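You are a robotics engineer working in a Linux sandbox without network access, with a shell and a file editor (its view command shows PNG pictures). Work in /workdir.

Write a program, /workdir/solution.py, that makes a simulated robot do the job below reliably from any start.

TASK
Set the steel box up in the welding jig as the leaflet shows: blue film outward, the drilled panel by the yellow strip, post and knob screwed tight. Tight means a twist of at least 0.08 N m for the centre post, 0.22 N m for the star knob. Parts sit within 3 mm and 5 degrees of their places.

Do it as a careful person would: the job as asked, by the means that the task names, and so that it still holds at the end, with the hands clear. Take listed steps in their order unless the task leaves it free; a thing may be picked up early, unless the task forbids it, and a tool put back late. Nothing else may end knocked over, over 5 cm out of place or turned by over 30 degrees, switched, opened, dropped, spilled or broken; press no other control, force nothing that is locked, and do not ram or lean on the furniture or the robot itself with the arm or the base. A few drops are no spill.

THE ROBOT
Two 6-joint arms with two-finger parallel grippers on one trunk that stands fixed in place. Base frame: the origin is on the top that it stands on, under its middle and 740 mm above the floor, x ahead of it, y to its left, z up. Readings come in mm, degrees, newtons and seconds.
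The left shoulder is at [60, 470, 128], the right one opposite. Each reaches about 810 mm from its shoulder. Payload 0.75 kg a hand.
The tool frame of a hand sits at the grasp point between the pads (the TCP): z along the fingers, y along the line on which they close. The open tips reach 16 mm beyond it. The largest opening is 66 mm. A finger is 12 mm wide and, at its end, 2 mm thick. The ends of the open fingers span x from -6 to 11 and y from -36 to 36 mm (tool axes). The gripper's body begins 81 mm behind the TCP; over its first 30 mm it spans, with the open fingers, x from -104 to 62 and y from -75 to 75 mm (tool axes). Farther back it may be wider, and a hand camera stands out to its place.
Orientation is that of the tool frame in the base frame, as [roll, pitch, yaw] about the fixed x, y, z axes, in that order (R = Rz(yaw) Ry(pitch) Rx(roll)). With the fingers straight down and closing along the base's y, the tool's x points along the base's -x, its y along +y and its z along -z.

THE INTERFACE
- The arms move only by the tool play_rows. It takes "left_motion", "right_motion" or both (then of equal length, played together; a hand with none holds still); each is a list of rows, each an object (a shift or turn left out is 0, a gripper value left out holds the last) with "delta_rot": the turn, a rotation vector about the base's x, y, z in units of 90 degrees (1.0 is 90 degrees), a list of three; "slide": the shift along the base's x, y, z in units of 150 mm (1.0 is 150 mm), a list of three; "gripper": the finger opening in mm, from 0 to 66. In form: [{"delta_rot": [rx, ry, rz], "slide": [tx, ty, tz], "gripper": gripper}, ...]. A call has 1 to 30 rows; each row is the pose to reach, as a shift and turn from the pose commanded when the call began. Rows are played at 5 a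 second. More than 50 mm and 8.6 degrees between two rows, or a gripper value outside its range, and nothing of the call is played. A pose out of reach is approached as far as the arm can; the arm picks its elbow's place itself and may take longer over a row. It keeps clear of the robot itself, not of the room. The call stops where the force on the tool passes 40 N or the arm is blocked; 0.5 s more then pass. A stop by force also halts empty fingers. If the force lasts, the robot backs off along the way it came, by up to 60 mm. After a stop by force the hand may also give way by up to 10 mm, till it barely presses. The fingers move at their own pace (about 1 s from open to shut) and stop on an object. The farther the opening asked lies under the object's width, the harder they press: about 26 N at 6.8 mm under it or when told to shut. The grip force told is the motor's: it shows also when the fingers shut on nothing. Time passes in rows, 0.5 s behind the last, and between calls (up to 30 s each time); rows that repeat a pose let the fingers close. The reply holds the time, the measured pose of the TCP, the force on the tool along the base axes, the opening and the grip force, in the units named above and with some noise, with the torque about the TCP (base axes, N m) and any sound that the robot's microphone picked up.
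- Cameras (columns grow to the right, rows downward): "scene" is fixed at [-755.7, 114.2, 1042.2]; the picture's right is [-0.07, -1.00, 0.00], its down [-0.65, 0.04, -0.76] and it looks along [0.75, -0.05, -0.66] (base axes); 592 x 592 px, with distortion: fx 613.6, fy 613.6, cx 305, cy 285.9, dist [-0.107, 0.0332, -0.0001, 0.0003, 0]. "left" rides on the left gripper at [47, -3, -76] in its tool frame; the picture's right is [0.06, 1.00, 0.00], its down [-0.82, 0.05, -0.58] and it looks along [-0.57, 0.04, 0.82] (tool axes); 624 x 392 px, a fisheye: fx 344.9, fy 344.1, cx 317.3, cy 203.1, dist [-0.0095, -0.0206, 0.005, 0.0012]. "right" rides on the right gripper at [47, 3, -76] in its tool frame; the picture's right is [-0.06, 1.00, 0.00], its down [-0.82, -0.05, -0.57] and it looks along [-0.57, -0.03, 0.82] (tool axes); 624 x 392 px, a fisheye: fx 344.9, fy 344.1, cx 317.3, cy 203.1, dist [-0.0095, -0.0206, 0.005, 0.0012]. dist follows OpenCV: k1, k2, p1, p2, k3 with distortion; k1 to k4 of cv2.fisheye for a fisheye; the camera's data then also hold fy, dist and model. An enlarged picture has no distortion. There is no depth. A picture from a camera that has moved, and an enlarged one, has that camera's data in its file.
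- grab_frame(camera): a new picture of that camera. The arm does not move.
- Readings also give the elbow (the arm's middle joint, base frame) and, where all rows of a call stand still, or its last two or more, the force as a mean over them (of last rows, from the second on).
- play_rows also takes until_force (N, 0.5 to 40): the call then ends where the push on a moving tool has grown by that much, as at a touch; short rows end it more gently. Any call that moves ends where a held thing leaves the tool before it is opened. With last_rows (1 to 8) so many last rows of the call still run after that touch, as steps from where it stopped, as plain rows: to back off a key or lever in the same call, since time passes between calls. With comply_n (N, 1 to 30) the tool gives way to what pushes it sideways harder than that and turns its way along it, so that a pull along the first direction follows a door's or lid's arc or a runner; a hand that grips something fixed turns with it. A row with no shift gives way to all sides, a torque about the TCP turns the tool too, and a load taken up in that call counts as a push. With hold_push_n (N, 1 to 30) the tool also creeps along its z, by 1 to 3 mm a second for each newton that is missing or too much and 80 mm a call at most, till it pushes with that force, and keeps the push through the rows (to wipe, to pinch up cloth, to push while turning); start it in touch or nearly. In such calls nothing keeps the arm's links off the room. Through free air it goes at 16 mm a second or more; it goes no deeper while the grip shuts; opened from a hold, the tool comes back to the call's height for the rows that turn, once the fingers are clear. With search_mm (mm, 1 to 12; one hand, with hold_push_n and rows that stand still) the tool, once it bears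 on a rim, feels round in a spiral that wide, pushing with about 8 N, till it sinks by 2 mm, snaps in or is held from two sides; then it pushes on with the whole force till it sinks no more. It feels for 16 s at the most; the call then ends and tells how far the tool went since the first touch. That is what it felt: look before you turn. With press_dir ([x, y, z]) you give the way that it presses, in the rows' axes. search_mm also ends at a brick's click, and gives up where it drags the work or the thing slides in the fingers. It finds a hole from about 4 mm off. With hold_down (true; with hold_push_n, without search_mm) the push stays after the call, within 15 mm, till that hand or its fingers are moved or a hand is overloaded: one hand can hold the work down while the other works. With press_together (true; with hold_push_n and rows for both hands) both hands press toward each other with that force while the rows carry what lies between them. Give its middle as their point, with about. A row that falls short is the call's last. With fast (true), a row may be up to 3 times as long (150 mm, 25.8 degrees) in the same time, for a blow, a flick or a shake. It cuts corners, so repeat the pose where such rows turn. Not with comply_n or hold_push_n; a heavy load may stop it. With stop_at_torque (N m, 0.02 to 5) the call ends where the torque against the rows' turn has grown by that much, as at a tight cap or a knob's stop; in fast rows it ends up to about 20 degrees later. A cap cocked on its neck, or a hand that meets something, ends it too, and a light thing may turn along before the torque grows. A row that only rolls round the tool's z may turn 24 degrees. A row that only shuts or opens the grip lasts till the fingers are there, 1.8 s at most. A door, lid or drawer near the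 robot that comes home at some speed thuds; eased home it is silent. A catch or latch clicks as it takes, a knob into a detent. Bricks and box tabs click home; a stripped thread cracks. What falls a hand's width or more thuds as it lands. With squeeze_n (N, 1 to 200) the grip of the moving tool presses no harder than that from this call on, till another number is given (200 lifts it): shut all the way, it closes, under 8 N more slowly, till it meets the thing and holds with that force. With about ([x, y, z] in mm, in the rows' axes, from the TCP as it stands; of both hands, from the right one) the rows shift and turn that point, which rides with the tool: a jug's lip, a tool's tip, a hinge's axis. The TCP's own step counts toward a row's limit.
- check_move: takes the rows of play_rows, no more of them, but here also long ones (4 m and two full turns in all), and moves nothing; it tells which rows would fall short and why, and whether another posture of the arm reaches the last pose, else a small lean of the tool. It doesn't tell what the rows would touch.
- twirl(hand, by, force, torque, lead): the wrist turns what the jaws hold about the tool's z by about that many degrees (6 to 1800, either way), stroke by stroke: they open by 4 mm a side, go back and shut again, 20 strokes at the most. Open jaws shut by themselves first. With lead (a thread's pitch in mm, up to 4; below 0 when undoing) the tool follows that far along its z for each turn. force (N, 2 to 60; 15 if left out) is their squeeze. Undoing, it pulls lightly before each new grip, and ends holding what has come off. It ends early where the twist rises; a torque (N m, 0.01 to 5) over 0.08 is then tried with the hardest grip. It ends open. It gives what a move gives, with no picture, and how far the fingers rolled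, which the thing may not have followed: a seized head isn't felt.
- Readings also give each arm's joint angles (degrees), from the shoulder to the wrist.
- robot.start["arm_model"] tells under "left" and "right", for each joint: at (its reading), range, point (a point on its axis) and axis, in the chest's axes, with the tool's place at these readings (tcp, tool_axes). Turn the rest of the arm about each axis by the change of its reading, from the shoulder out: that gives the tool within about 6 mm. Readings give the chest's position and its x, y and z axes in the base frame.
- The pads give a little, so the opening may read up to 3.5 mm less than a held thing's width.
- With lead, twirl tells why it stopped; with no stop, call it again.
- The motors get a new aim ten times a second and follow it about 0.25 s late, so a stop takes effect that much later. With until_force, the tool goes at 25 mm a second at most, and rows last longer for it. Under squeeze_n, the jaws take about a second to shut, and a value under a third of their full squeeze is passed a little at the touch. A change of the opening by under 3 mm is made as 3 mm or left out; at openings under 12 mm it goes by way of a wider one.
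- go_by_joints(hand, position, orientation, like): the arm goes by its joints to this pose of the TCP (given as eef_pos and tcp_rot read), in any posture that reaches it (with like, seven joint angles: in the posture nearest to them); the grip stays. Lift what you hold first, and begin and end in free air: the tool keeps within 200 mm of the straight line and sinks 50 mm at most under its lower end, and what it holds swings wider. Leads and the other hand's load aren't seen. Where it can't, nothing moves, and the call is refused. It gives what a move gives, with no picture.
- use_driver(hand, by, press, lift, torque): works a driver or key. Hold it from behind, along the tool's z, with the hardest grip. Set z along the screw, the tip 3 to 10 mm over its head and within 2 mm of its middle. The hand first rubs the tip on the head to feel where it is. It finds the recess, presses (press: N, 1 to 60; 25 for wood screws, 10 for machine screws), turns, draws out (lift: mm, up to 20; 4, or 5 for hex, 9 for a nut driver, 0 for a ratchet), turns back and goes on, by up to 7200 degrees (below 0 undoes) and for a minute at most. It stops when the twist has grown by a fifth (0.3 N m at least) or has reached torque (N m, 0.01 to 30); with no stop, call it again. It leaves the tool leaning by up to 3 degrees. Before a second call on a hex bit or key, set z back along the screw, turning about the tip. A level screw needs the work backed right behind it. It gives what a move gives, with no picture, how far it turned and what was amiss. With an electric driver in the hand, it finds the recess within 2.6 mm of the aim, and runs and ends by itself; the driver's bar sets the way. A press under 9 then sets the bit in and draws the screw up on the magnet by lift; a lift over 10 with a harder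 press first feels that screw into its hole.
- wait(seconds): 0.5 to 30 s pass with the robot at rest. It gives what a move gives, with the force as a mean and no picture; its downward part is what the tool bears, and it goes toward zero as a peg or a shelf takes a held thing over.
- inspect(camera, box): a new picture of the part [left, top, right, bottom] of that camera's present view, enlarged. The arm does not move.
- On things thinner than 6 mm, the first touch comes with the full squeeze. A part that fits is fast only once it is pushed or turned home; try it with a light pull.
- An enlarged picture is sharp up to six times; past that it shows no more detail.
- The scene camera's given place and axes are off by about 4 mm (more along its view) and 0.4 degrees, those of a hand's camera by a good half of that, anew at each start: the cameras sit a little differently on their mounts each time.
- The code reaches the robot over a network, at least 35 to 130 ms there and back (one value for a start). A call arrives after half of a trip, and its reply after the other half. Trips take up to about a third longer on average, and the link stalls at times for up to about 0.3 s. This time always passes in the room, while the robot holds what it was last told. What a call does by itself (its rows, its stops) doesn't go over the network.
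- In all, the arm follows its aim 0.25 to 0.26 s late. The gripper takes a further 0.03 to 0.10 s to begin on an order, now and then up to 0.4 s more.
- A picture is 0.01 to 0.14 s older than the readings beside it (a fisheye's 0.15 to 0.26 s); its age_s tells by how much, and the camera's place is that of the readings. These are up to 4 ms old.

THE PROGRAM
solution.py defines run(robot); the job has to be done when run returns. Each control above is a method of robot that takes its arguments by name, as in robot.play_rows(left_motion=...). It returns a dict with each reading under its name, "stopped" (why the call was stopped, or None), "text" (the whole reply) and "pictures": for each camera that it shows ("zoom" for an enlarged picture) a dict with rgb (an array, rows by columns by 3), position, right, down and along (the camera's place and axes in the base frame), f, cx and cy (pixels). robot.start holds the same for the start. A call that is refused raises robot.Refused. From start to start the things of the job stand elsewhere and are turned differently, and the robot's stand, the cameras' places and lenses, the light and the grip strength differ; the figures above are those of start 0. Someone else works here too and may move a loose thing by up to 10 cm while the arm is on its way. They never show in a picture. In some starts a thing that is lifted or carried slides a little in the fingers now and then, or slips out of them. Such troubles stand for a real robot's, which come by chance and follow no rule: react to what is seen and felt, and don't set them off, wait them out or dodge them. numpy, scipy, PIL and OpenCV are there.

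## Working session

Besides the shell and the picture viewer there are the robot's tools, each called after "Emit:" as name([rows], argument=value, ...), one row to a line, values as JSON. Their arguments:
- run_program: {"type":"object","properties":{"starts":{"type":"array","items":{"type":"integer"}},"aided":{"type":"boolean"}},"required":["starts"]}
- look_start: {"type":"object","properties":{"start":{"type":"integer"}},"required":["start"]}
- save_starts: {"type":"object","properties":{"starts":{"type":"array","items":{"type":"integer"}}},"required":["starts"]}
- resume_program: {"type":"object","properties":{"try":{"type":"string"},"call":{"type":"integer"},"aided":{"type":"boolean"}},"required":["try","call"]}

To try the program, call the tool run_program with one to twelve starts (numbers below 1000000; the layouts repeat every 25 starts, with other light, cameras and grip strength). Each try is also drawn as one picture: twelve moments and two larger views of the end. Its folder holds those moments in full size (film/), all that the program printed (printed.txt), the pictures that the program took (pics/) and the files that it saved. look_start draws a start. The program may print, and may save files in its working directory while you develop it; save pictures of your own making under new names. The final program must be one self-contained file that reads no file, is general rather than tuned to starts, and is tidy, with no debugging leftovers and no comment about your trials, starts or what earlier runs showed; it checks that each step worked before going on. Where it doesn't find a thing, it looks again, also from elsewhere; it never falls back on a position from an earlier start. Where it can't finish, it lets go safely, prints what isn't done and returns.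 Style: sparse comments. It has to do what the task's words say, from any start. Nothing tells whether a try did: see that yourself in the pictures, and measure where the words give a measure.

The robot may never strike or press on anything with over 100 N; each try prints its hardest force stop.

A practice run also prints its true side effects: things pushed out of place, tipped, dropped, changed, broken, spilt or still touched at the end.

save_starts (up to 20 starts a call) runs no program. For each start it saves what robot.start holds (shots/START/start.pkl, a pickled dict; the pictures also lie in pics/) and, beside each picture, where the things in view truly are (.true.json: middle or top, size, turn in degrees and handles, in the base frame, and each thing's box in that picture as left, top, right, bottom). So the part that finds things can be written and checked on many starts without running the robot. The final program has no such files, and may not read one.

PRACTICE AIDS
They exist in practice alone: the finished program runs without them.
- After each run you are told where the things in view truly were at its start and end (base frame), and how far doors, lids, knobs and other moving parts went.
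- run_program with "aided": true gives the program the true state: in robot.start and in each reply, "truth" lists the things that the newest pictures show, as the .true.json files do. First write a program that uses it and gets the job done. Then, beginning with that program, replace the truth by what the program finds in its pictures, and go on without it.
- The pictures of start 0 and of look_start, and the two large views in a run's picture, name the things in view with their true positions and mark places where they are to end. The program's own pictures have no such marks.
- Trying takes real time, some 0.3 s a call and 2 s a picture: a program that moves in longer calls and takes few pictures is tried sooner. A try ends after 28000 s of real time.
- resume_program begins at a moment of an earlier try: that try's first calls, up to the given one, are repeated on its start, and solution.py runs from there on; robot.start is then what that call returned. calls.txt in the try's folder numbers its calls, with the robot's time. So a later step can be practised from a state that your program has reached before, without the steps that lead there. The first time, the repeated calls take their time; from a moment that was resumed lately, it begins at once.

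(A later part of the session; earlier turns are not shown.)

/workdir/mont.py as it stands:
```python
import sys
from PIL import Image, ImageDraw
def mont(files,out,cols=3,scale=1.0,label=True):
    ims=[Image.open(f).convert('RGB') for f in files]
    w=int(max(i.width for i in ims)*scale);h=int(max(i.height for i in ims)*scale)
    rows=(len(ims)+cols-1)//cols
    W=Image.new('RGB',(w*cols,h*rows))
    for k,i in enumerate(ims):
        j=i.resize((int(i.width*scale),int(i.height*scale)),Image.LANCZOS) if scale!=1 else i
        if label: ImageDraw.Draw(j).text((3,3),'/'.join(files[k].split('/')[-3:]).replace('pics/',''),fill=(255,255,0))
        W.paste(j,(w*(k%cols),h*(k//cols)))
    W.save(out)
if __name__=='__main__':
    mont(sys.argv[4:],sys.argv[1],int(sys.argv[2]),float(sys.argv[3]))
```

View /workdir/pics/a.png

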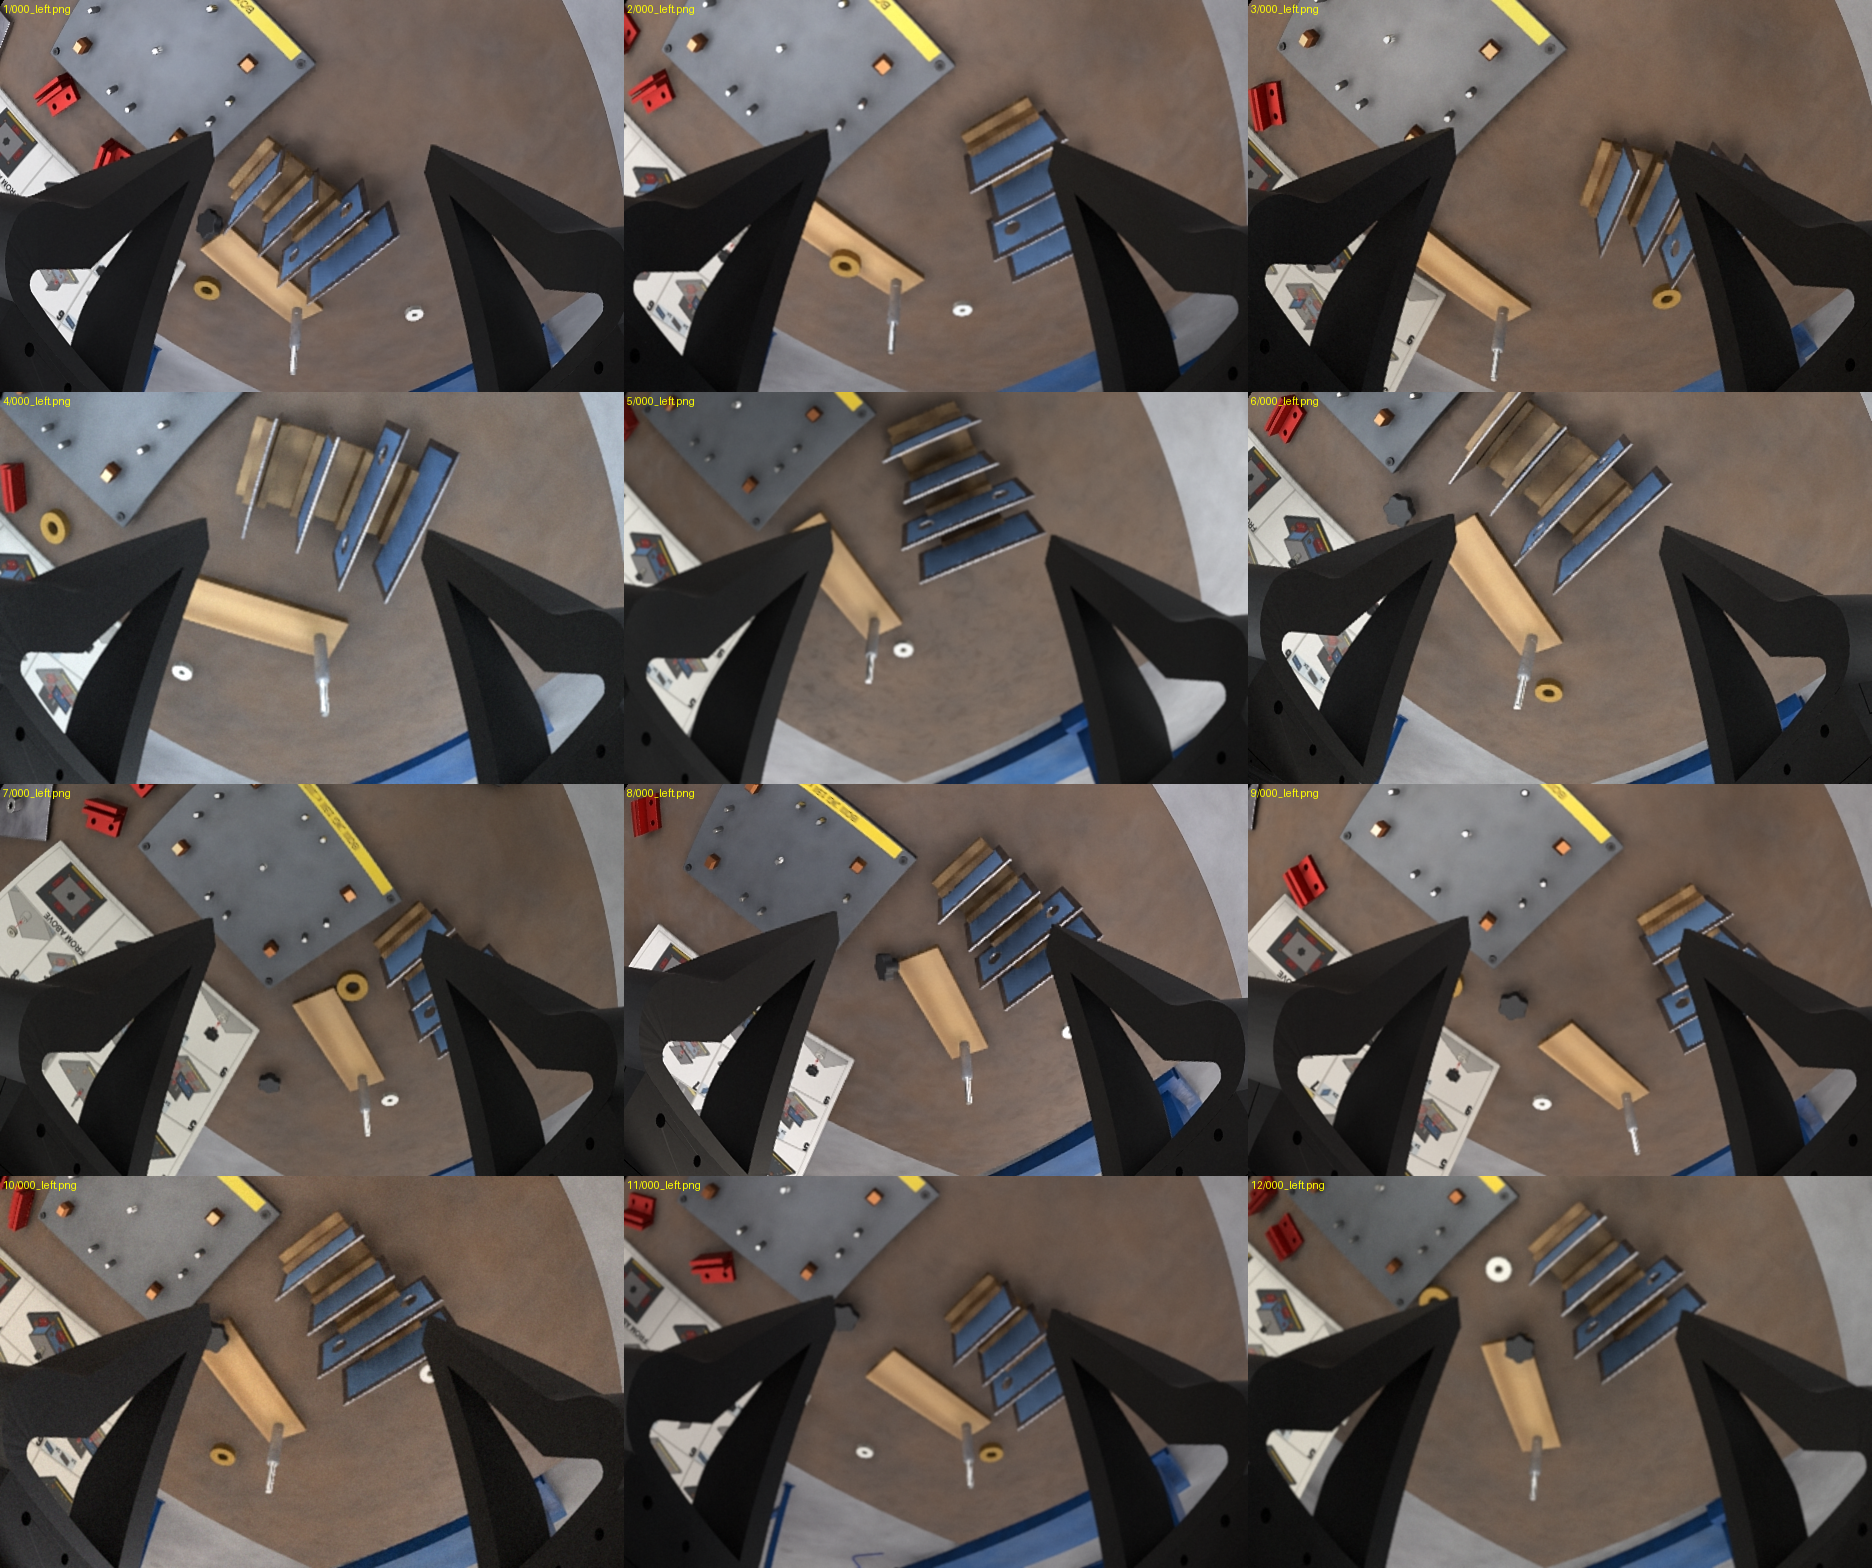

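```bash
cd /workdir; cat > solution.py <<'E'
import numpy as np, pickle, time, os
from scipy.spatial.transform import Rotation as Ro
LOG=[]
def Rm(e): return Ro.from_euler('xyz',e,degrees=True).as_matrix()
class Arm:
    def __init__(s,robot):
        s.r=robot; s.last=robot.start
        s.p=np.array(robot.start['left_eef_pos']); s.R=Rm(robot.start['left_tcp_rot'])
    def go(s,p,R,g=None,hold=2,step=30,**k):
        d=np.array(p)-s.p; w=Ro.from_matrix(R@s.R.T).as_rotvec(degrees=True)
        n=int(max(1,np.ceil(np.linalg.norm(d)/step),np.ceil(np.linalg.norm(w)/8)))
        rows=[dict(slide=list(d*min(1,(i+1)/n)/150),delta_rot=list(w*min(1,(i+1)/n)/90)) for i in range(n+hold)]
        if g is not None:
            for r in rows: r['gripper']=g
        t=time.time()
        r=s.r.play_rows(left_motion=rows,**k); s.last=r
        s.p=np.array(p,float); s.R=R
        e=np.array(r['left_eef_pos'])-s.p; er=Ro.from_matrix(Rm(r['left_tcp_rot'])@R.T).as_rotvec(degrees=True)
        print('go',np.round(p,1),'err',e.round(1),er.round(2),'F',r['left_force'],r['left_moment'],'t',r['t'],'pics',list(r['pictures']),r['stopped'],round(time.time()-t,2))
        return r
def down(yaw,tilt=0,tdir=0):
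    return Ro.from_euler('z',tdir,degrees=True).as_matrix()@Ro.from_euler('y',-tilt,degrees=True).as_matrix()@Ro.from_euler('z',yaw-tdir,degrees=True).as_matrix()@np.diag([-1,1,-1.])
def run(robot):
    print(os.getcwd(),os.listdir('.'))
    a=Arm(robot)
    def shot():
        t=time.time()
        r=robot.grab_frame(camera='left'); LOG.append(r); print('shot',list(r),round(time.time()-t,2)) if len(LOG)<2 else 0
    r=a.go([250,270,200],down(0)); print(r['text']); shot(); print(LOG[-1]['text'])
    for p,R in [([280,270,150],down(0)),([290,270,100],down(0)),([280,300,150],down(-45)),([280,230,150],down(45)),([300,320,150],down(-90)),([330,320,150],down(-135)),([300,220,150],down(90)),([300,270,250],down(0,-20)),([280,300,150],down(-45,20,-45)),([200,270,200],down(0,10)),([400,350,200],down(0,-40))]:
        a.go(p,R); shot()
    a.go([300,270,100],down(-45)); shot()
    p=np.array([300,270,100.])
    for ax in range(3):
        for d in (0.5,0.5,0.5,0.5,1,1,1,-1,-1,-1,-1,-1,-1,-1,2):
            p=p.copy(); p[ax]+=d; a.go(p,down(-45),hold=1)
    shot()
    t=time.time();r=robot.inspect(camera='left',box=[200,50,420,270]); LOG.append(r); print(time.time()-t,r['text'],{k:v for k,v in r['pictures']['zoom'].items() if k!='rgb'},r['pictures']['zoom']['rgb'].shape)
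    for g in (40,20,0):
        a.go(p,down(-45),g=g,hold=6); shot(); print(a.last['left_opening'],a.last['left_grip_force'])
    pickle.dump(LOG,open('log.pkl','wb'))
E
```

```text
(no output)
```

Emit:
run_program(starts=[1])

```text
start 1: the program ran to its end; ended at 79 s after 79 calls; force stops 0; side effects: none; picture: runs/004_start1/film.png
truly, at the start (base frame, mm): slotted block middle [187.0, 156.0, 14.0], turned 118.0 degrees; drilled side panel middle [518.0, 503.0, 45.0], turned -38.0 degrees; slotted block middle [357.0, 157.0, 14.0], turned 110.0 degrees; short side panel middle [490.0, 466.0, 45.0], turned -38.0 degrees; slotted block middle [457.0, 232.0, 14.0], turned 146.0 degrees; long side panel middle [547.0, 539.0, 45.0], turned -38.0 degrees; slotted block middle [86.0, 54.0, 14.0], turned -88.0 degrees; short side panel middle [462.0, 430.0, 45.0], turned -38.0 degrees; purge ring middle [668.0, 338.0, 7.0], turned 56.0 degrees; top cover middle [254.0, -26.0, 15.0], turned 135.0 degrees; thrust washer middle [707.0, 671.0, 5.0], turned 132.0 degrees; centre post middle [696.0, 479.0, 70.0], turned -139.0 degrees; star knob middle [538.0, 365.0, 15.0], turned 174.0 degrees; panel rack middle [504.0, 484.0, 14.0], turned -128.0 degrees; peg board middle [639.0, 430.0, 12.0], turned -139.0 degrees
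truly, at the end (base frame, mm): slotted block middle [187.0, 156.0, 14.0], turned 118.0 degrees; drilled side panel middle [518.0, 503.0, 45.0], turned -38.0 degrees; slotted block middle [357.0, 157.0, 14.0], turned 110.0 degrees; short side panel middle [490.0, 466.0, 45.0], turned -38.0 degrees; slotted block middle [457.0, 232.0, 14.0], turned 146.0 degrees; long side panel middle [547.0, 539.0, 45.0], turned -38.0 degrees; slotted block middle [86.0, 54.0, 14.0], turned -88.0 degrees; short side panel middle [462.0, 430.0, 45.0], turned -38.0 degrees; purge ring middle [668.0, 338.0, 7.0], turned 56.0 degrees; top cover middle [254.0, -26.0, 15.0], turned 135.0 degrees; thrust washer middle [707.0, 671.0, 5.0], turned 132.0 degrees; centre post middle [696.0, 479.0, 70.0], turned -139.0 degrees; leaflet middle [544.0, 93.0, 133.0], turned -135.0 degrees; panel rack middle [504.0, 484.0, 14.0], turned -128.0 degrees; peg board middle [639.0, 430.0, 12.0], turned -139.0 degrees
.38
go [300.  270.  101.5] err [-33.5 -63.1  -6.2] [  -4.92    7.39 -171.26] F [-1.6, 2.4, -1.1] [-0.06, -0.07, 0.04] t 60.9 pics [] None 0.18
go [300. 270. 102.] err [-33.9 -62.7  -6.5] [  -4.93    7.6  -171.26] F [-0.5, 1.6, -1.4] [-0.08, -0.06, -0.04] t 61.9 pics [] None 0.18
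go [300. 270. 103.] err [-34.2 -62.2  -7.1] [  -5.16    7.8  -171.25] F [-0.4, 1.8, -1.1] [-0.1, -0.03, -0.06] t 62.8 pics [] None 0.18
go [300. 270. 104.] err [-34.1 -62.4  -8. ] [  -5.16    7.8  -171.25] F [-1.3, 0.7, -1.5] [-0.06, -0.02, -0.02] t 63.8 pics [] None 0.19
go [300. 270. 105.] err [-34.4 -62.3  -7.5] [  -5.29    8.11 -171.24] F [0.2, -0.2, -2.3] [-0.07, -0.06, 0.02] t 64.7 pics [] None 0.19
go [300. 270. 104.] err [-34.1 -62.7  -6.4] [  -5.28    7.9  -171.24] F [-1.4, 1.4, -0.3] [0.06, 0.01, -0.06] t 65.7 pics [] None 0.39
go [300. 270. 103.] err [-33.6 -63.1  -5.5] [  -5.05    7.7  -171.25] F [1.2, -0.2, 0.5] [0.01, 0.01, 0.02] t 66.7 pics [] None 0.19
go [300. 270. 102.] err [-33.3 -63.6  -4.6] [  -4.92    7.39 -171.26] F [-0.3, -0.1, -0.2] [0.06, 0.02, 0.05] t 67.6 pics [] None 0.2
go [300. 270. 101.] err [-33.  -64.3  -3.6] [  -4.69    7.2  -171.27] F [0.8, -1.6, 0.3] [0.05, 0.02, -0.02] t 68.6 pics [] None 0.19
go [300. 270. 100.] err [-32.  -65.3  -2.9] [  -4.33    6.69 -171.29] F [0.1, -1.7, 0.6] [0.04, 0.01, 0.01] t 69.5 pics [] None 0.2
go [300. 270.  99.] err [-32.1 -65.3  -2.2] [  -4.33    6.69 -171.29] F [0.5, -0.3, 1.6] [0.06, 0.05, 0.0] t 70.5 pics [] None 0.18
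go [300. 270.  98.] err [-32.1 -65.2  -1.4] [  -4.33    6.69 -171.29] F [0.5, 0.1, 1.6] [-0.01, 0.07, -0.03] t 71.5 pics [] None 0.45
go [300. 270. 100.] err [-32.4 -64.9  -3.4] [  -4.45    6.79 -171.29] F [0.5, -1.2, 0.8] [-0.07, -0.03, -0.02] t 72.4 pics [] None 0.19
0.757338285446167 2.53 times; it has an f, cx and cy of its own {'position': array([312. , 174.2, 167.9]), 'right': array([-0.5464, -0.837 , -0.0306]), 'down': array([-0.6506,  0.4012,  0.6448]), 'along': array([-0.5275,  0.3723, -0.7637]), 'f': 873.5, 'cx': 334.2, 'cy': 441.0, 'age_s': 0.243} (624, 624, 3)
go [300. 270. 100.] err [-32.3 -64.6  -3.6] [  -4.46    7.01 -171.38] F [-1.1, 1.2, -0.2] [-0.08, 0.0, -0.03] t 74.9 pics [] None 0.38
40.1 0.1
go [300. 270. 100.] err [-32.3 -64.2  -3.7] [  -4.38    7.33 -171.28] F [0.3, 0.5, 0.3] [-0.04, -0.02, -0.04] t 77.1 pics [] None 0.34
19.9 0.0
go [300. 270. 100.] err [-33.2 -65.   -3.7] [  -4.79    7.08 -171.17] F [-0.2, 0.2, 0.4] [-0.03, -0.04, 0.04] t 79.3 pics [] None 0.34
0.0 23.0
```

```bash
cd /workdir; ls runs/004_start1 runs/004_start1/pics | head -50; cat runs/004_start1/printed.txt | cut -c1-330
```

```text
runs/004_start1:
calls.txt
film
film.png
log.pkl
pics
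printed.txt
solution.py

runs/004_start1/pics:
000_left.json
000_left.png
000_right.json
000_right.png
000_scene.json
000_scene.png
002_left.json
002_left.png
004_left.json
004_left.png
007_left.json
007_left.png
009_left.json
009_left.png
012_left.json
012_left.png
014_left.json
014_left.png
017_left.json
017_left.png
019_left.json
019_left.png
021_left.json
021_left.png
023_left.json
023_left.png
026_left.json
026_left.png
028_left.json
028_left.png
030_left.json
030_left.png
084_left.json
084_left.png
085_zoom.json
085_zoom.png
087_left.json
087_left.png
090_left.json
090_left.png
/workdir/runs/004_start1 ['.link', 'solution.py', 'printed.txt', 'pics']
go [250 270 200] err [1.6 0.6 3.3] [ 0.2 -0.8  0. ] F [1.1, -0.1, 1.4] [0.0, 0.1, -0.04] t 2.8 pics [] None 0.47
t: 2.8
left_eef_pos: [251.6, 270.6, 203.3]
left_tcp_rot: [179.8, 0.8, 180.0]
left_force: [1.1, -0.1, 1.4]
left_mean force: [0.46, 0.43, 1.61]
left_moment: [0.0, 0.1, -0.04]
left_opening: 66.0
left_grip_force: 0.1
left_joint angles: [46.6, -15.6, 0.0, 111.3, -0.6, 83.9, 46.7]
left_elbow: [44.0, 487.1, 433.0]
right_eef_pos: [395.2, -469.8, 202.4]
right_tcp_rot: [-179.9, -1.0, 179.9]
right_force: [-0.3, -0.8, 0.4]
right_mean force: [0.16, 0.17, 0.13]
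right_moment: [-0.02, -0.03, -0.02]
right_opening: 66.0
right_grip_force: 0.0
right_joint angles: [0.1, -3.7, 0.0, 99.3, -0.1, 85.5, 0.1]
right_elbow: [100.0, -469.9, 431.1]
left joints allow a turn about the tool's z of: [220.0, -120.0]
chest position: [-0.0, 0.1, 127.9]
chest axes: [[1.0, 0.0, 0.0], [0.0, 1.0, 0.0], [0.0, 0.0, 1.0]]
shot ['stopped', 'text', 'taken', 'pictures'] 0.7
taken
go [280 270 150] err [-0.7 -0.9  2.6] [ 0.2 -0.8 -0.1] F [-0.3, -0.3, 2.0] [0.03, 0.06, 0.06] t 4.2 pics [] None 0.24
go [290 270 100] err [ 0.5 -0.5  3.3] [ 0.1 -0.8 -0.1] F [-0.3, 0.1, 2.7] [-0.02, 0.06, 0.04] t 5.6 pics [] None 0.24
go [280 300 150] err [-3.4  0.4 -4.7] [0.78 0.78 0.1 ] F [0.0, -0.3, -2.2] [0.0, -0.07, 0.04] t 7.8 pics [] None 0.38
go [280 230 150] err [-2.8  4.3 -1.6] [ 1.41  0.28 -0.09] F [-2.2, 4.3, -1.4] [-0.06, -0.06, -0.03] t 11.2 pics [] None 0.56
go [300 320 150] err [-1.2 -1.1 -2.4] [-0.4  0.7  0.1] F [3.4, -2.5, 0.2] [0.04, 0.02, 0.02] t 15.6 pics [] None 0.71
go [330 320 150] err [-5.9  1.  -1.1] [-0.14  1.56 -0.11] F [-2.8, 0.7, -0.8] [0.02, 0.0, 0.05] t 17.9 pics [] None 0.37
go [300 220 150] err [ 8.1 41.5 -1.9] [ 2.04  0.59 54.89] F [-3.6, 2.2, -1.7] [-0.05, -0.01, 0.08] t 20.7 pics [] None 0.48
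go [300 270 250] err [   8.1   -8.5 -101.8] [ 27.8   -9.37 142.55] F [-2.4, 2.2, -0.8] [-0.1, -0.02, 0.07] t 21.5 pics [] None 0.18
go [280 300 150] err [ 28.9 -42.   -4.7] [  22.22  -17.65 -168.98] F [2.9, -2.7, 0.0] [-0.02, 0.1, 0.07] t 22.3 pics [] None 0.18
go [200 270 200] err [ 29.6 -41.2  -8.6] [  -1.51    5.81 -171.72] F [0.3, 1.0, -2.5] [-0.05, -0.06, -0.04] t 24.5 pics [] None 0.38
go [400 350 200] err [-35.7 -66.7  -5.5] [-115.78    2.25 -125.94] F [-5.3, 2.7, -1.7] [0.03, -0.1, 0.08] t 26.4 pics [] None 0.34
go [300 270 100] err [-31.6 -66.   -6.2] [  -5.16    7.56 -170.95] F [2.6, -3.0, -0.8] [-0.01, 0.06, 0.01] t 29.0 pics [] None 0.45
go [300.5 270.  100. ] err [-32.2 -66.   -6.3] [  -5.16    7.56 -170.95] F [2.1, -3.4, 0.4] [0.05, 0.05, 0.03] t 30.0 pics [] None 0.17
go [301. 270. 100.] err [-32.7 -65.9  -6.3] [  -5.16    7.56 -170.95] F [3.0, -2.4, -0.1] [0.04, 0.05, 0.04] t 31.0 pics [] None 0.45
go [301.5 270.  100. ] err [-33.2 -65.8  -6.3] [  -5.15    7.57 -171.05] F [1.7, -1.5, -1.0] [-0.03, 0.02, 0.06] t 31.9 pics [] None 0.17
go [302. 270. 100.] err [-33.7 -65.7  -6.2] [  -5.15    7.57 -171.05] F [1.3, -2.3, -0.4] [0.01, 0.05, 0.09] t 32.9 pics [] None 0.18
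go [303. 270. 100.] err [-34.7 -65.6  -6.2] [  -5.15    7.59 -171.25] F [1.0, -1.9, -0.6] [0.01, 0.05, 0.07] t 33.8 pics [] None 0.17
go [304. 270. 100.] err [-35.5 -65.5  -6.1] [  -5.14    7.6  -171.35] F [-0.2, -0.5, -1.8] [-0.03, -0.01, 0.05] t 34.8 pics [] None 0.17
go [305. 270. 100.] err [-36.4 -65.5  -6. ] [  -5.14    7.6  -171.35] F [-0.3, 0.2, -0.7] [-0.08, -0.02, 0.05] t 35.9 pics [] None 0.19
go [304. 270. 100.] err [-35.3 -65.5  -5.9] [  -5.14    7.6  -171.35] F [0.2, -1.3, -0.6] [-0.03, 0.05, 0.03] t 36.9 pics [] None 0.43
go [303. 270. 100.] err [-34.2 -65.7  -5.9] [  -5.03    7.5  -171.35] F [1.7, -1.3, 0.5] [0.04, 0.07, -0.03] t 37.8 pics [] None 0.18
go [302. 270. 100.] err [-33.2 -65.7  -5.9] [  -5.03    7.5  -171.35] F [2.1, -3.8, -0.7] [-0.02, 0.02, 0.01] t 38.8 pics [] None 0.18
go [301. 270. 100.] err [-33.  -65.2  -6.8] [  -5.14    7.6  -171.35] F [2.7, -3.0, -0.2] [0.05, 0.05, -0.03] t 39.8 pics [] None 0.18
go [300. 270. 100.] err [-32.4 -64.7  -7. ] [  -5.14    7.6  -171.35] F [2.8, -4.7, -0.7] [0.04, 0.07, -0.03] t 40.7 pics [] None 0.18
go [299. 270. 100.] err [-32.  -64.   -6.9] [  -5.14    7.6  -171.35] F [3.5, -2.4, 0.2] [0.03, 0.06, -0.05] t 41.7 pics [] None 0.18
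go [298. 270. 100.] err [-31.4 -64.3  -6.9] [  -5.05    7.7  -171.25] F [2.6, -1.7, -0.3] [0.02, 0.0, -0.05] t 42.6 pics [] None 0.43
go [300. 270. 100.] err [-33.4 -64.2  -6.9] [  -5.05    7.7  -171.25] F [1.1, -2.0, -2.1] [-0.02, 0.01, 0.03] t 43.6 pics [] None 0.18
go [300.  270.5 100. ] err [-33.5 -64.6  -6.8] [  -5.05    7.7  -171.25] F [0.8, -1.2, -1.4] [-0.03, -0.02, -0.02] t 44.5 pics [] None 0.18
go [300. 271. 100.] err [-33.5 -65.1  -6.7] [  -5.05    7.7  -171.25] F [2.1, -2.0, 0.4] [0.05, 0.05, 0.03] t 45.5 pics [] None 0.18
go [300.  271.5 100. ] err [-33.5 -65.4  -7. ] [  -5.05    7.7  -171.25] F [1.2, -4.2, -1.9] [-0.07, 0.0, 0.1] t 46.4 pics [] None 0.18
go [300. 272. 100.] err [-33.5 -65.8  -6.9] [  -5.05    7.7  -171.25] F [1.4, -3.1, -0.9] [-0.06, -0.01, 0.07] t 47.4 pics [] None 0.19
go [300. 273. 100.] err [-33.8 -66.4  -7. ] [  -5.04    7.71 -171.35] F [3.6, -3.2, -0.7] [0.03, 0.04, 0.07] t 48.4 pics [] None 0.49
go [300. 274. 100.] err [-34.2 -66.1  -6.6] [  -5.14    7.6  -171.35] F [2.8, -4.1, -0.4] [0.03, 0.01, 0.06] t 49.3 pics [] None 0.19
go [300. 275. 100.] err [-33.9 -66.6  -6.6] [  -5.14    7.6  -171.35] F [2.3, -4.5, -0.1] [0.04, 0.02, 0.04] t 50.3 pics [] None 0.23
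go [300. 274. 100.] err [-34.  -65.4  -6.8] [  -5.14    7.6  -171.35] F [2.5, -3.1, -0.5] [0.01, 0.03, 0.05] t 51.2 pics [] None 0.2
go [300. 273. 100.] err [-34.  -64.3  -6.8] [  -5.14    7.6  -171.35] F [1.8, -2.4, -1.2] [0.02, 0.03, 0.0] t 52.2 pics [] None 0.2
go [300. 272. 100.] err [-34.  -63.4  -6.8] [  -5.14    7.6  -171.35] F [0.2, 0.3, -0.8] [-0.04, 0.01, 0.0] t 53.2 pics [] None 0.28
go [300. 271. 100.] err [-33.9 -62.5  -6.6] [  -5.03    7.5  -171.35] F [-1.4, 1.9, -0.6] [-0.06, -0.02, -0.06] t 54.1 pics [] None 0.49
go [300. 270. 100.] err [-33.7 -61.9  -5.9] [  -5.03    7.49 -171.26] F [-1.6, 2.4, -0.6] [-0.04, -0.07, -0.07] t 55.1 pics [] None 0.19
go [300. 269. 100.] err [-33.6 -61.1  -5.7] [  -5.03    7.49 -171.26] F [-2.2, 3.5, -1.8] [-0.07, -0.04, -0.03] t 56.0 pics [] None 0.19
go [300. 268. 100.] err [-33.7 -60.9  -5.4] [  -4.92    7.39 -171.26] F [-1.9, 3.5, -0.6] [-0.01, 0.02, -0.03] t 57.0 pics [] None 0.18
go [300. 270. 100.] err [-33.6 -63.1  -5. ] [  -4.92    7.39 -171.26] F [-1.9, 2.5, -0.6] [-0.07, -0.05, 0.03] t 58.0 pics [] None 0.18
go [300.  270.  100.5] err [-33.5 -63.2  -5.4] [  -4.8     7.3  -171.27] F [-1.2, 2.1, 0.0] [-0.07, -0.06, 0.01] t 58.9 pics [] None 0.18
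go [300. 270. 101.] err [-33.4 -63.2  -5.8] [  -4.8     7.3  -171.27] F [-1.9, 2.7, -1.5] [-0.05, -0.03, -0.01] t 59.9 pics [] None 0.38
go [300.  270.  101.5] err [-33.5 -63.1  -6.2] [  -4.92    7.39 -171.26] F [-1.6, 2.4, -1.1] [-0.06, -0.07, 0.04] t 60.9 pics [] None 0.18
go [300. 270. 102.] err [-33.9 -62.7  -6.5] [  -4.93    7.6  -171.26] F [-0.5, 1.6, -1.4] [-0.08, -0.06, -0.04] t 61.9 pics [] None 0.18
go [300. 270. 103.] err [-34.2 -62.2  -7.1] [  -5.16    7.8  -171.25] F [-0.4, 1.8, -1.1] [-0.1, -0.03, -0.06] t 62.8 pics [] None 0.18
go [300. 270. 104.] err [-34.1 -62.4  -8. ] [  -5.16    7.8  -171.25] F [-1.3, 0.7, -1.5] [-0.06, -0.02, -0.02] t 63.8 pics [] None 0.19
go [300. 270. 105.] err [-34.4 -62.3  -7.5] [  -5.29    8.11 -171.24] F [0.2, -0.2, -2.3] [-0.07, -0.06, 0.02] t 64.7 pics [] None 0.19
go [300. 270. 104.] err [-34.1 -62.7  -6.4] [  -5.28    7.9  -171.24] F [-1.4, 1.4, -0.3] [0.06, 0.01, -0.06] t 65.7 pics [] None 0.39
go [300. 270. 103.] err [-33.6 -63.1  -5.5] [  -5.05    7.7  -171.25] F [1.2, -0.2, 0.5] [0.01, 0.01, 0.02] t 66.7 pics [] None 0.19
go [300. 270. 102.] err [-33.3 -63.6  -4.6] [  -4.92    7.39 -171.26] F [-0.3, -0.1, -0.2] [0.06, 0.02, 0.05] t 67.6 pics [] None 0.2
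go [300. 270. 101.] err [-33.  -64.3  -3.6] [  -4.69    7.2  -171.27] F [0.8, -1.6, 0.3] [0.05, 0.02, -0.02] t 68.6 pics [] None 0.19
go [300. 270. 100.] err [-32.  -65.3  -2.9] [  -4.33    6.69 -171.29] F [0.1, -1.7, 0.6] [0.04, 0.01, 0.01] t 69.5 pics [] None 0.2
go [300. 270.  99.] err [-32.1 -65.3  -2.2] [  -4.33    6.69 -171.29] F [0.5, -0.3, 1.6] [0.06, 0.05, 0.0] t 70.5 pics [] None 0.18
go [300. 270.  98.] err [-32.1 -65.2  -1.4] [  -4.33    6.69 -171.29] F [0.5, 0.1, 1.6] [-0.01, 0.07, -0.03] t 71.5 pics [] None 0.45
go [300. 270. 100.] err [-32.4 -64.9  -3.4] [  -4.45    6.79 -171.29] F [0.5, -1.2, 0.8] [-0.07, -0.03, -0.02] t 72.4 pics [] None 0.19
0.757338285446167 2.53 times; it has an f, cx and cy of its own {'position': array([312. , 174.2, 167.9]), 'right': array([-0.5464, -0.837 , -0.0306]), 'down': array([-0.6506,  0.4012,  0.6448]), 'along': array([-0.5275,  0.3723, -0.7637]), 'f': 873.5, 'cx': 334.2, 'cy': 441.0, 'age_s': 0.243} (624, 624, 3)
go [300. 270. 100.] err [-32.3 -64.6  -3.6] [  -4.46    7.01 -171.38] F [-1.1, 1.2, -0.2] [-0.08, 0.0, -0.03] t 74.9 pics [] None 0.38
40.1 0.1
go [300. 270. 100.] err [-32.3 -64.2  -3.7] [  -4.38    7.33 -171.28] F [0.3, 0.5, 0.3] [-0.04, -0.02, -0.04] t 77.1 pics [] None 0.34
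19.9 0.0
go [300. 270. 100.] err [-33.2 -65.   -3.7] [  -4.79    7.08 -171.17] F [-0.2, 0.2, 0.4] [-0.03, -0.04, 0.04] t 79.3 pics [] None 0.34
0.0 23.0
```

```bash
cd /workdir
python3 mont.py pics/a.png 3 1 runs/004_start1/pics/{002,004,007,009,012,014,084,087,090}_left.png
```

```text
(no output)
```

View /workdir/pics/a.png

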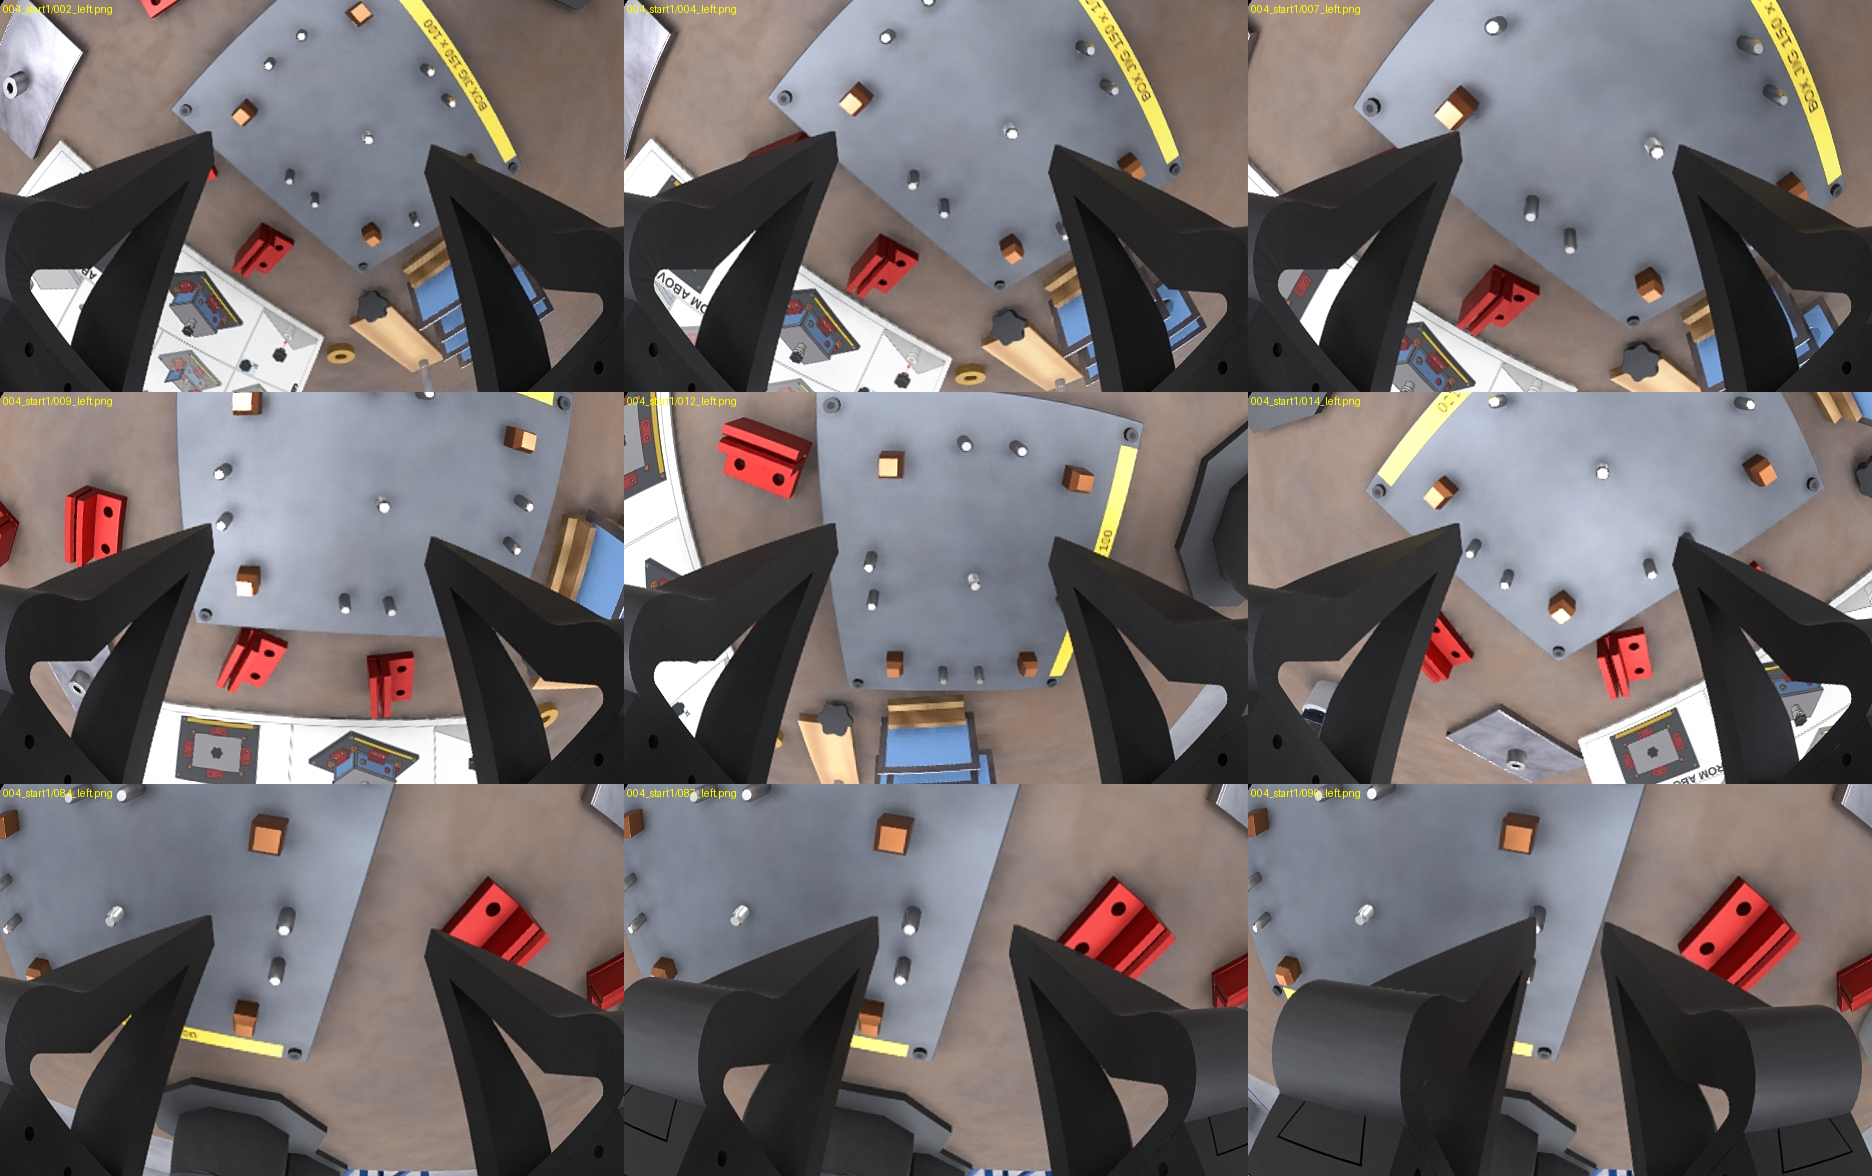

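```bash
mkdir -p /workdir/src; cd /workdir; cat > src/a_geom.py <<'E'
import math

import cv2
import numpy as np
from scipy.optimize import least_squares
from scipy.spatial.transform import Rotation

X, Y, Z = np.eye(3)


def vec(*a):
    return np.array(a, float)


def unit(v):
    return v / (np.linalg.norm(v, axis=-1, keepdims=True) + 1e-12)


def norm(v):
    return float(np.linalg.norm(v))


def rot(v):
    return cv2.Rodrigues(np.radians(np.asarray(v, float)))[0]


def rotvec(R):
    return Rotation.from_matrix(R).as_rotvec(degrees=True)


def rz(a):
    return rot(Z * a)


def wrap(a, period=360.0):
    return (a + period / 2) % period - period / 2


def heading(v):
    return math.degrees(math.atan2(v[1], v[0]))


def angle(a, b):
    return math.degrees(math.acos(np.clip(unit(a) @ unit(b), -1, 1)))


def between(a, b):
    return rot(unit(np.cross(a, b)) * angle(a, b))


def pose(p=(0, 0, 0), R=None):
    T = np.eye(4)
    T[:3, 3] = p
    if R is not None:
        T[:3, :3] = R
    return T


def inv(T):
    return pose(-T[:3, :3].T @ T[:3, 3], T[:3, :3].T)


def apply(T, P):
    return np.asarray(P, float) @ T[:3, :3].T + T[:3, 3]


def shifted(T, d):
    return pose(T[:3, 3] + d, T[:3, :3])


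def turned(T, R, about=None):
    c = T[:3, 3] if about is None else about
    return pose(c + R @ (T[:3, 3] - c), R @ T[:3, :3])


def gap(A, B):
    return norm(A[:3, 3] - B[:3, 3]), norm(rotvec(A[:3, :3] @ B[:3, :3].T))


def blend(A, B, s):
    return pose(A[:3, 3] + s * (B[:3, 3] - A[:3, 3]), rot(s * rotvec(B[:3, :3] @ A[:3, :3].T)) @ A[:3, :3])


class View:
    """A picture with its lens; T is the camera's pose in the base frame."""

    def __init__(self, pic):
        self.rgb = np.ascontiguousarray(pic["rgb"])
        self.h, self.w = self.rgb.shape[:2]
        axes = np.array([pic["right"], pic["down"], pic["along"]], float).T
        self.T = pose(pic["position"], Rotation.from_matrix(axes).as_matrix())
        self.f = vec(pic["f"], pic.get("fy", pic["f"]))
        self.c = vec(pic["cx"], pic["cy"])
        self.dist = np.array(pic.get("dist", [0] * 5), float)
        self.fisheye = pic.get("model") == "fisheye"

    def pixels(self, P):
        """Points in the camera's frame to pixels."""
        P = np.asarray(P, float)
        k = self.dist
        if self.fisheye:
            r = np.hypot(P[..., 0], P[..., 1]) + 1e-9
            t = np.minimum(np.arctan2(r, P[..., 2]), 1.5)
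            t2 = t * t
            d = t * (1 + t2 * (k[0] + t2 * (k[1] + t2 * (k[2] + t2 * k[3]))))
            return P[..., :2] * (d / r)[..., None] * self.f + self.c
        u = P[..., :2] / np.maximum(P[..., 2:], 1e-3)
        r2 = np.minimum((u * u).sum(-1), 1.5)
        x, y = u[..., 0], u[..., 1]
        g = 1 + r2 * (k[0] + r2 * (k[1] + r2 * k[4]))
        u = np.stack([x * g + 2 * k[2] * x * y + k[3] * (r2 + 2 * x * x),
                      y * g + k[2] * (r2 + 2 * y * y) + 2 * k[3] * x * y], -1)
        return u * self.f + self.c

    def rays(self, uv):
        """Pixels to unit rays in the camera's frame."""
        uv = np.asarray(uv, float)
        u = (uv - self.c) / self.f
        if self.fisheye:
            k = self.dist
            d = np.linalg.norm(u, axis=-1) + 1e-9
            t = d.copy()
            for _ in range(8):
                t2 = t * t
                t = d / (1 + t2 * (k[0] + t2 * (k[1] + t2 * (k[2] + t2 * k[3]))))
            return np.concatenate([u * (np.sin(t) / d)[..., None], np.cos(t)[..., None]], -1)
        one = np.ones_like(u[..., :1])
        for _ in range(8 if self.dist.any() else 0):
            u = u + (uv - self.pixels(np.concatenate([u, one], -1))) / self.f
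        return unit(np.concatenate([u, one], -1))

    def project(self, P):
        return self.pixels(apply(inv(self.T), P))

    def on_plane(self, uv, z):
        d = self.rays(uv) @ self.T[:3, :3].T
        return self.T[:3, 3] + d * ((z - self.T[2, 3]) / np.minimum(d[..., 2:], -1e-3))

    def inside(self, uv, margin=0):
        return ((uv[..., 0] > margin) & (uv[..., 0] < self.w - 1 - margin)
                & (uv[..., 1] > margin) & (uv[..., 1] < self.h - 1 - margin))
E
cat > dev.py <<'E'
import glob,json,pickle,sys,os
from PIL import Image
for _f in sorted(glob.glob('/workdir/src/[a-y]_*.py')): exec(compile(open(_f).read(),_f,'exec'))
np.set_printoptions(precision=2,suppress=True,linewidth=200)
def loadpic(f):
    d=json.load(open(f.replace('.png','.json'))); d['rgb']=np.array(Image.open(f).convert('RGB')); return d
def save(f,im): Image.fromarray(im).save(f)
E
cat > t1.py <<'E'
from dev import *
v=View(loadpic('runs/003_start1/pics/013_zoom.png'))
o=vec(592,592)
C=np.array([(907,663),(1161,927),(866,1107),(628,813)])-o
for z in (10,12,15):
    P=v.on_plane(C,z); print(z,P.mean(0),[round(norm(P[i]-P[i-1]),1) for i in range(4)])
P=v.on_plane(C,12); c=P.mean(0); ex=unit(P[2]-P[3]+P[1]-P[0]); J=pose(c,rz(heading(ex))); print(J)
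def loc(uv,z): return apply(inv(J),v.on_plane(np.array(uv)-o,z))
print('screws',loc([(902,674),(1137,917),(872,1082),(650,807)],15))
for z in (26,28,30):
  print('pins',loc([(777,760),(820,737),(969,777),(1001,810),(1008,945),(963,973),(801,926),(770,889),(888,853)],z))
  print('cu',loc([(888,718),(1050,892),(888,992),(730,804)],z))
print('strip',loc([(645,828),(665,818),(871,1071),(850,1083)],12))
print('bottom',loc([(868,1123),(1161,940)],0))
E
python3 t1.py
```

```text
10 [314.15 310.49  10.  ] [210.8, 258.7, 207.7, 254.3]
12 [312.67 310.2   12.  ] [210.4, 258.2, 207.2, 253.7]
15 [310.46 309.75  15.  ] [209.7, 257.4, 206.5, 252.9]
[[ -0.71   0.71   0.   312.67]
 [ -0.71  -0.71   0.   310.2 ]
 [  0.     0.     1.    12.  ]
 [  0.     0.     0.     1.  ]]
screws [[-120.6    95.37    3.  ]
 [ 117.06   95.27    3.  ]
 [ 117.26  -93.      3.  ]
 [-120.94  -92.86    3.  ]]
pins [[-98.76 -14.13  14.  ]
 [-98.78  17.69  14.  ]
 [-18.48  73.48  14.  ]
 [ 13.57  73.73  14.  ]
 [ 94.5   17.46  14.  ]
 [ 94.84 -14.68  14.  ]
 [ 14.14 -70.85  14.  ]
 [-18.49 -70.98  14.  ]
 [  0.29  -0.1   14.  ]]
cu [[-86.84  60.94  14.  ]
 [ 79.09  59.93  14.  ]
 [ 80.44 -56.25  14.  ]
 [-86.23 -56.03  14.  ]]
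pins [[-97.27 -14.94  16.  ]
 [-97.29  16.81  16.  ]
 [-17.17  72.47  16.  ]
 [ 14.82  72.72  16.  ]
 [ 95.57  16.58  16.  ]
 [ 95.9  -15.49  16.  ]
 [ 15.39 -71.54  16.  ]
 [-17.18 -71.67  16.  ]
 [  1.56  -0.95  16.  ]]
cu [[-85.38  59.96  16.  ]
 [ 80.19  58.95  16.  ]
 [ 81.54 -56.98  16.  ]
 [-84.76 -56.76  16.  ]]
pins [[-95.78 -15.75  18.  ]
 [-95.8   15.92  18.  ]
 [-15.85  71.47  18.  ]
 [ 16.06  71.72  18.  ]
 [ 96.64  15.7   18.  ]
 [ 96.97 -16.31  18.  ]
 [ 16.63 -72.23  18.  ]
 [-15.86 -72.37  18.  ]
 [  2.83  -1.79  18.  ]]
cu [[-83.92  58.98  18.  ]
 [ 81.29  57.98  18.  ]
 [ 82.64 -57.7   18.  ]
 [-83.3  -57.48  18.  ]]
strip [[-110.87 -102.71   -0.  ]
 [-110.42  -88.89   -0.  ]
 [ 109.69  -88.52   -0.  ]
 [ 109.17 -102.19    0.  ]]
bottom [[ 129.64 -104.72  -12.  ]
 [ 130.56  103.9   -12.  ]]
```

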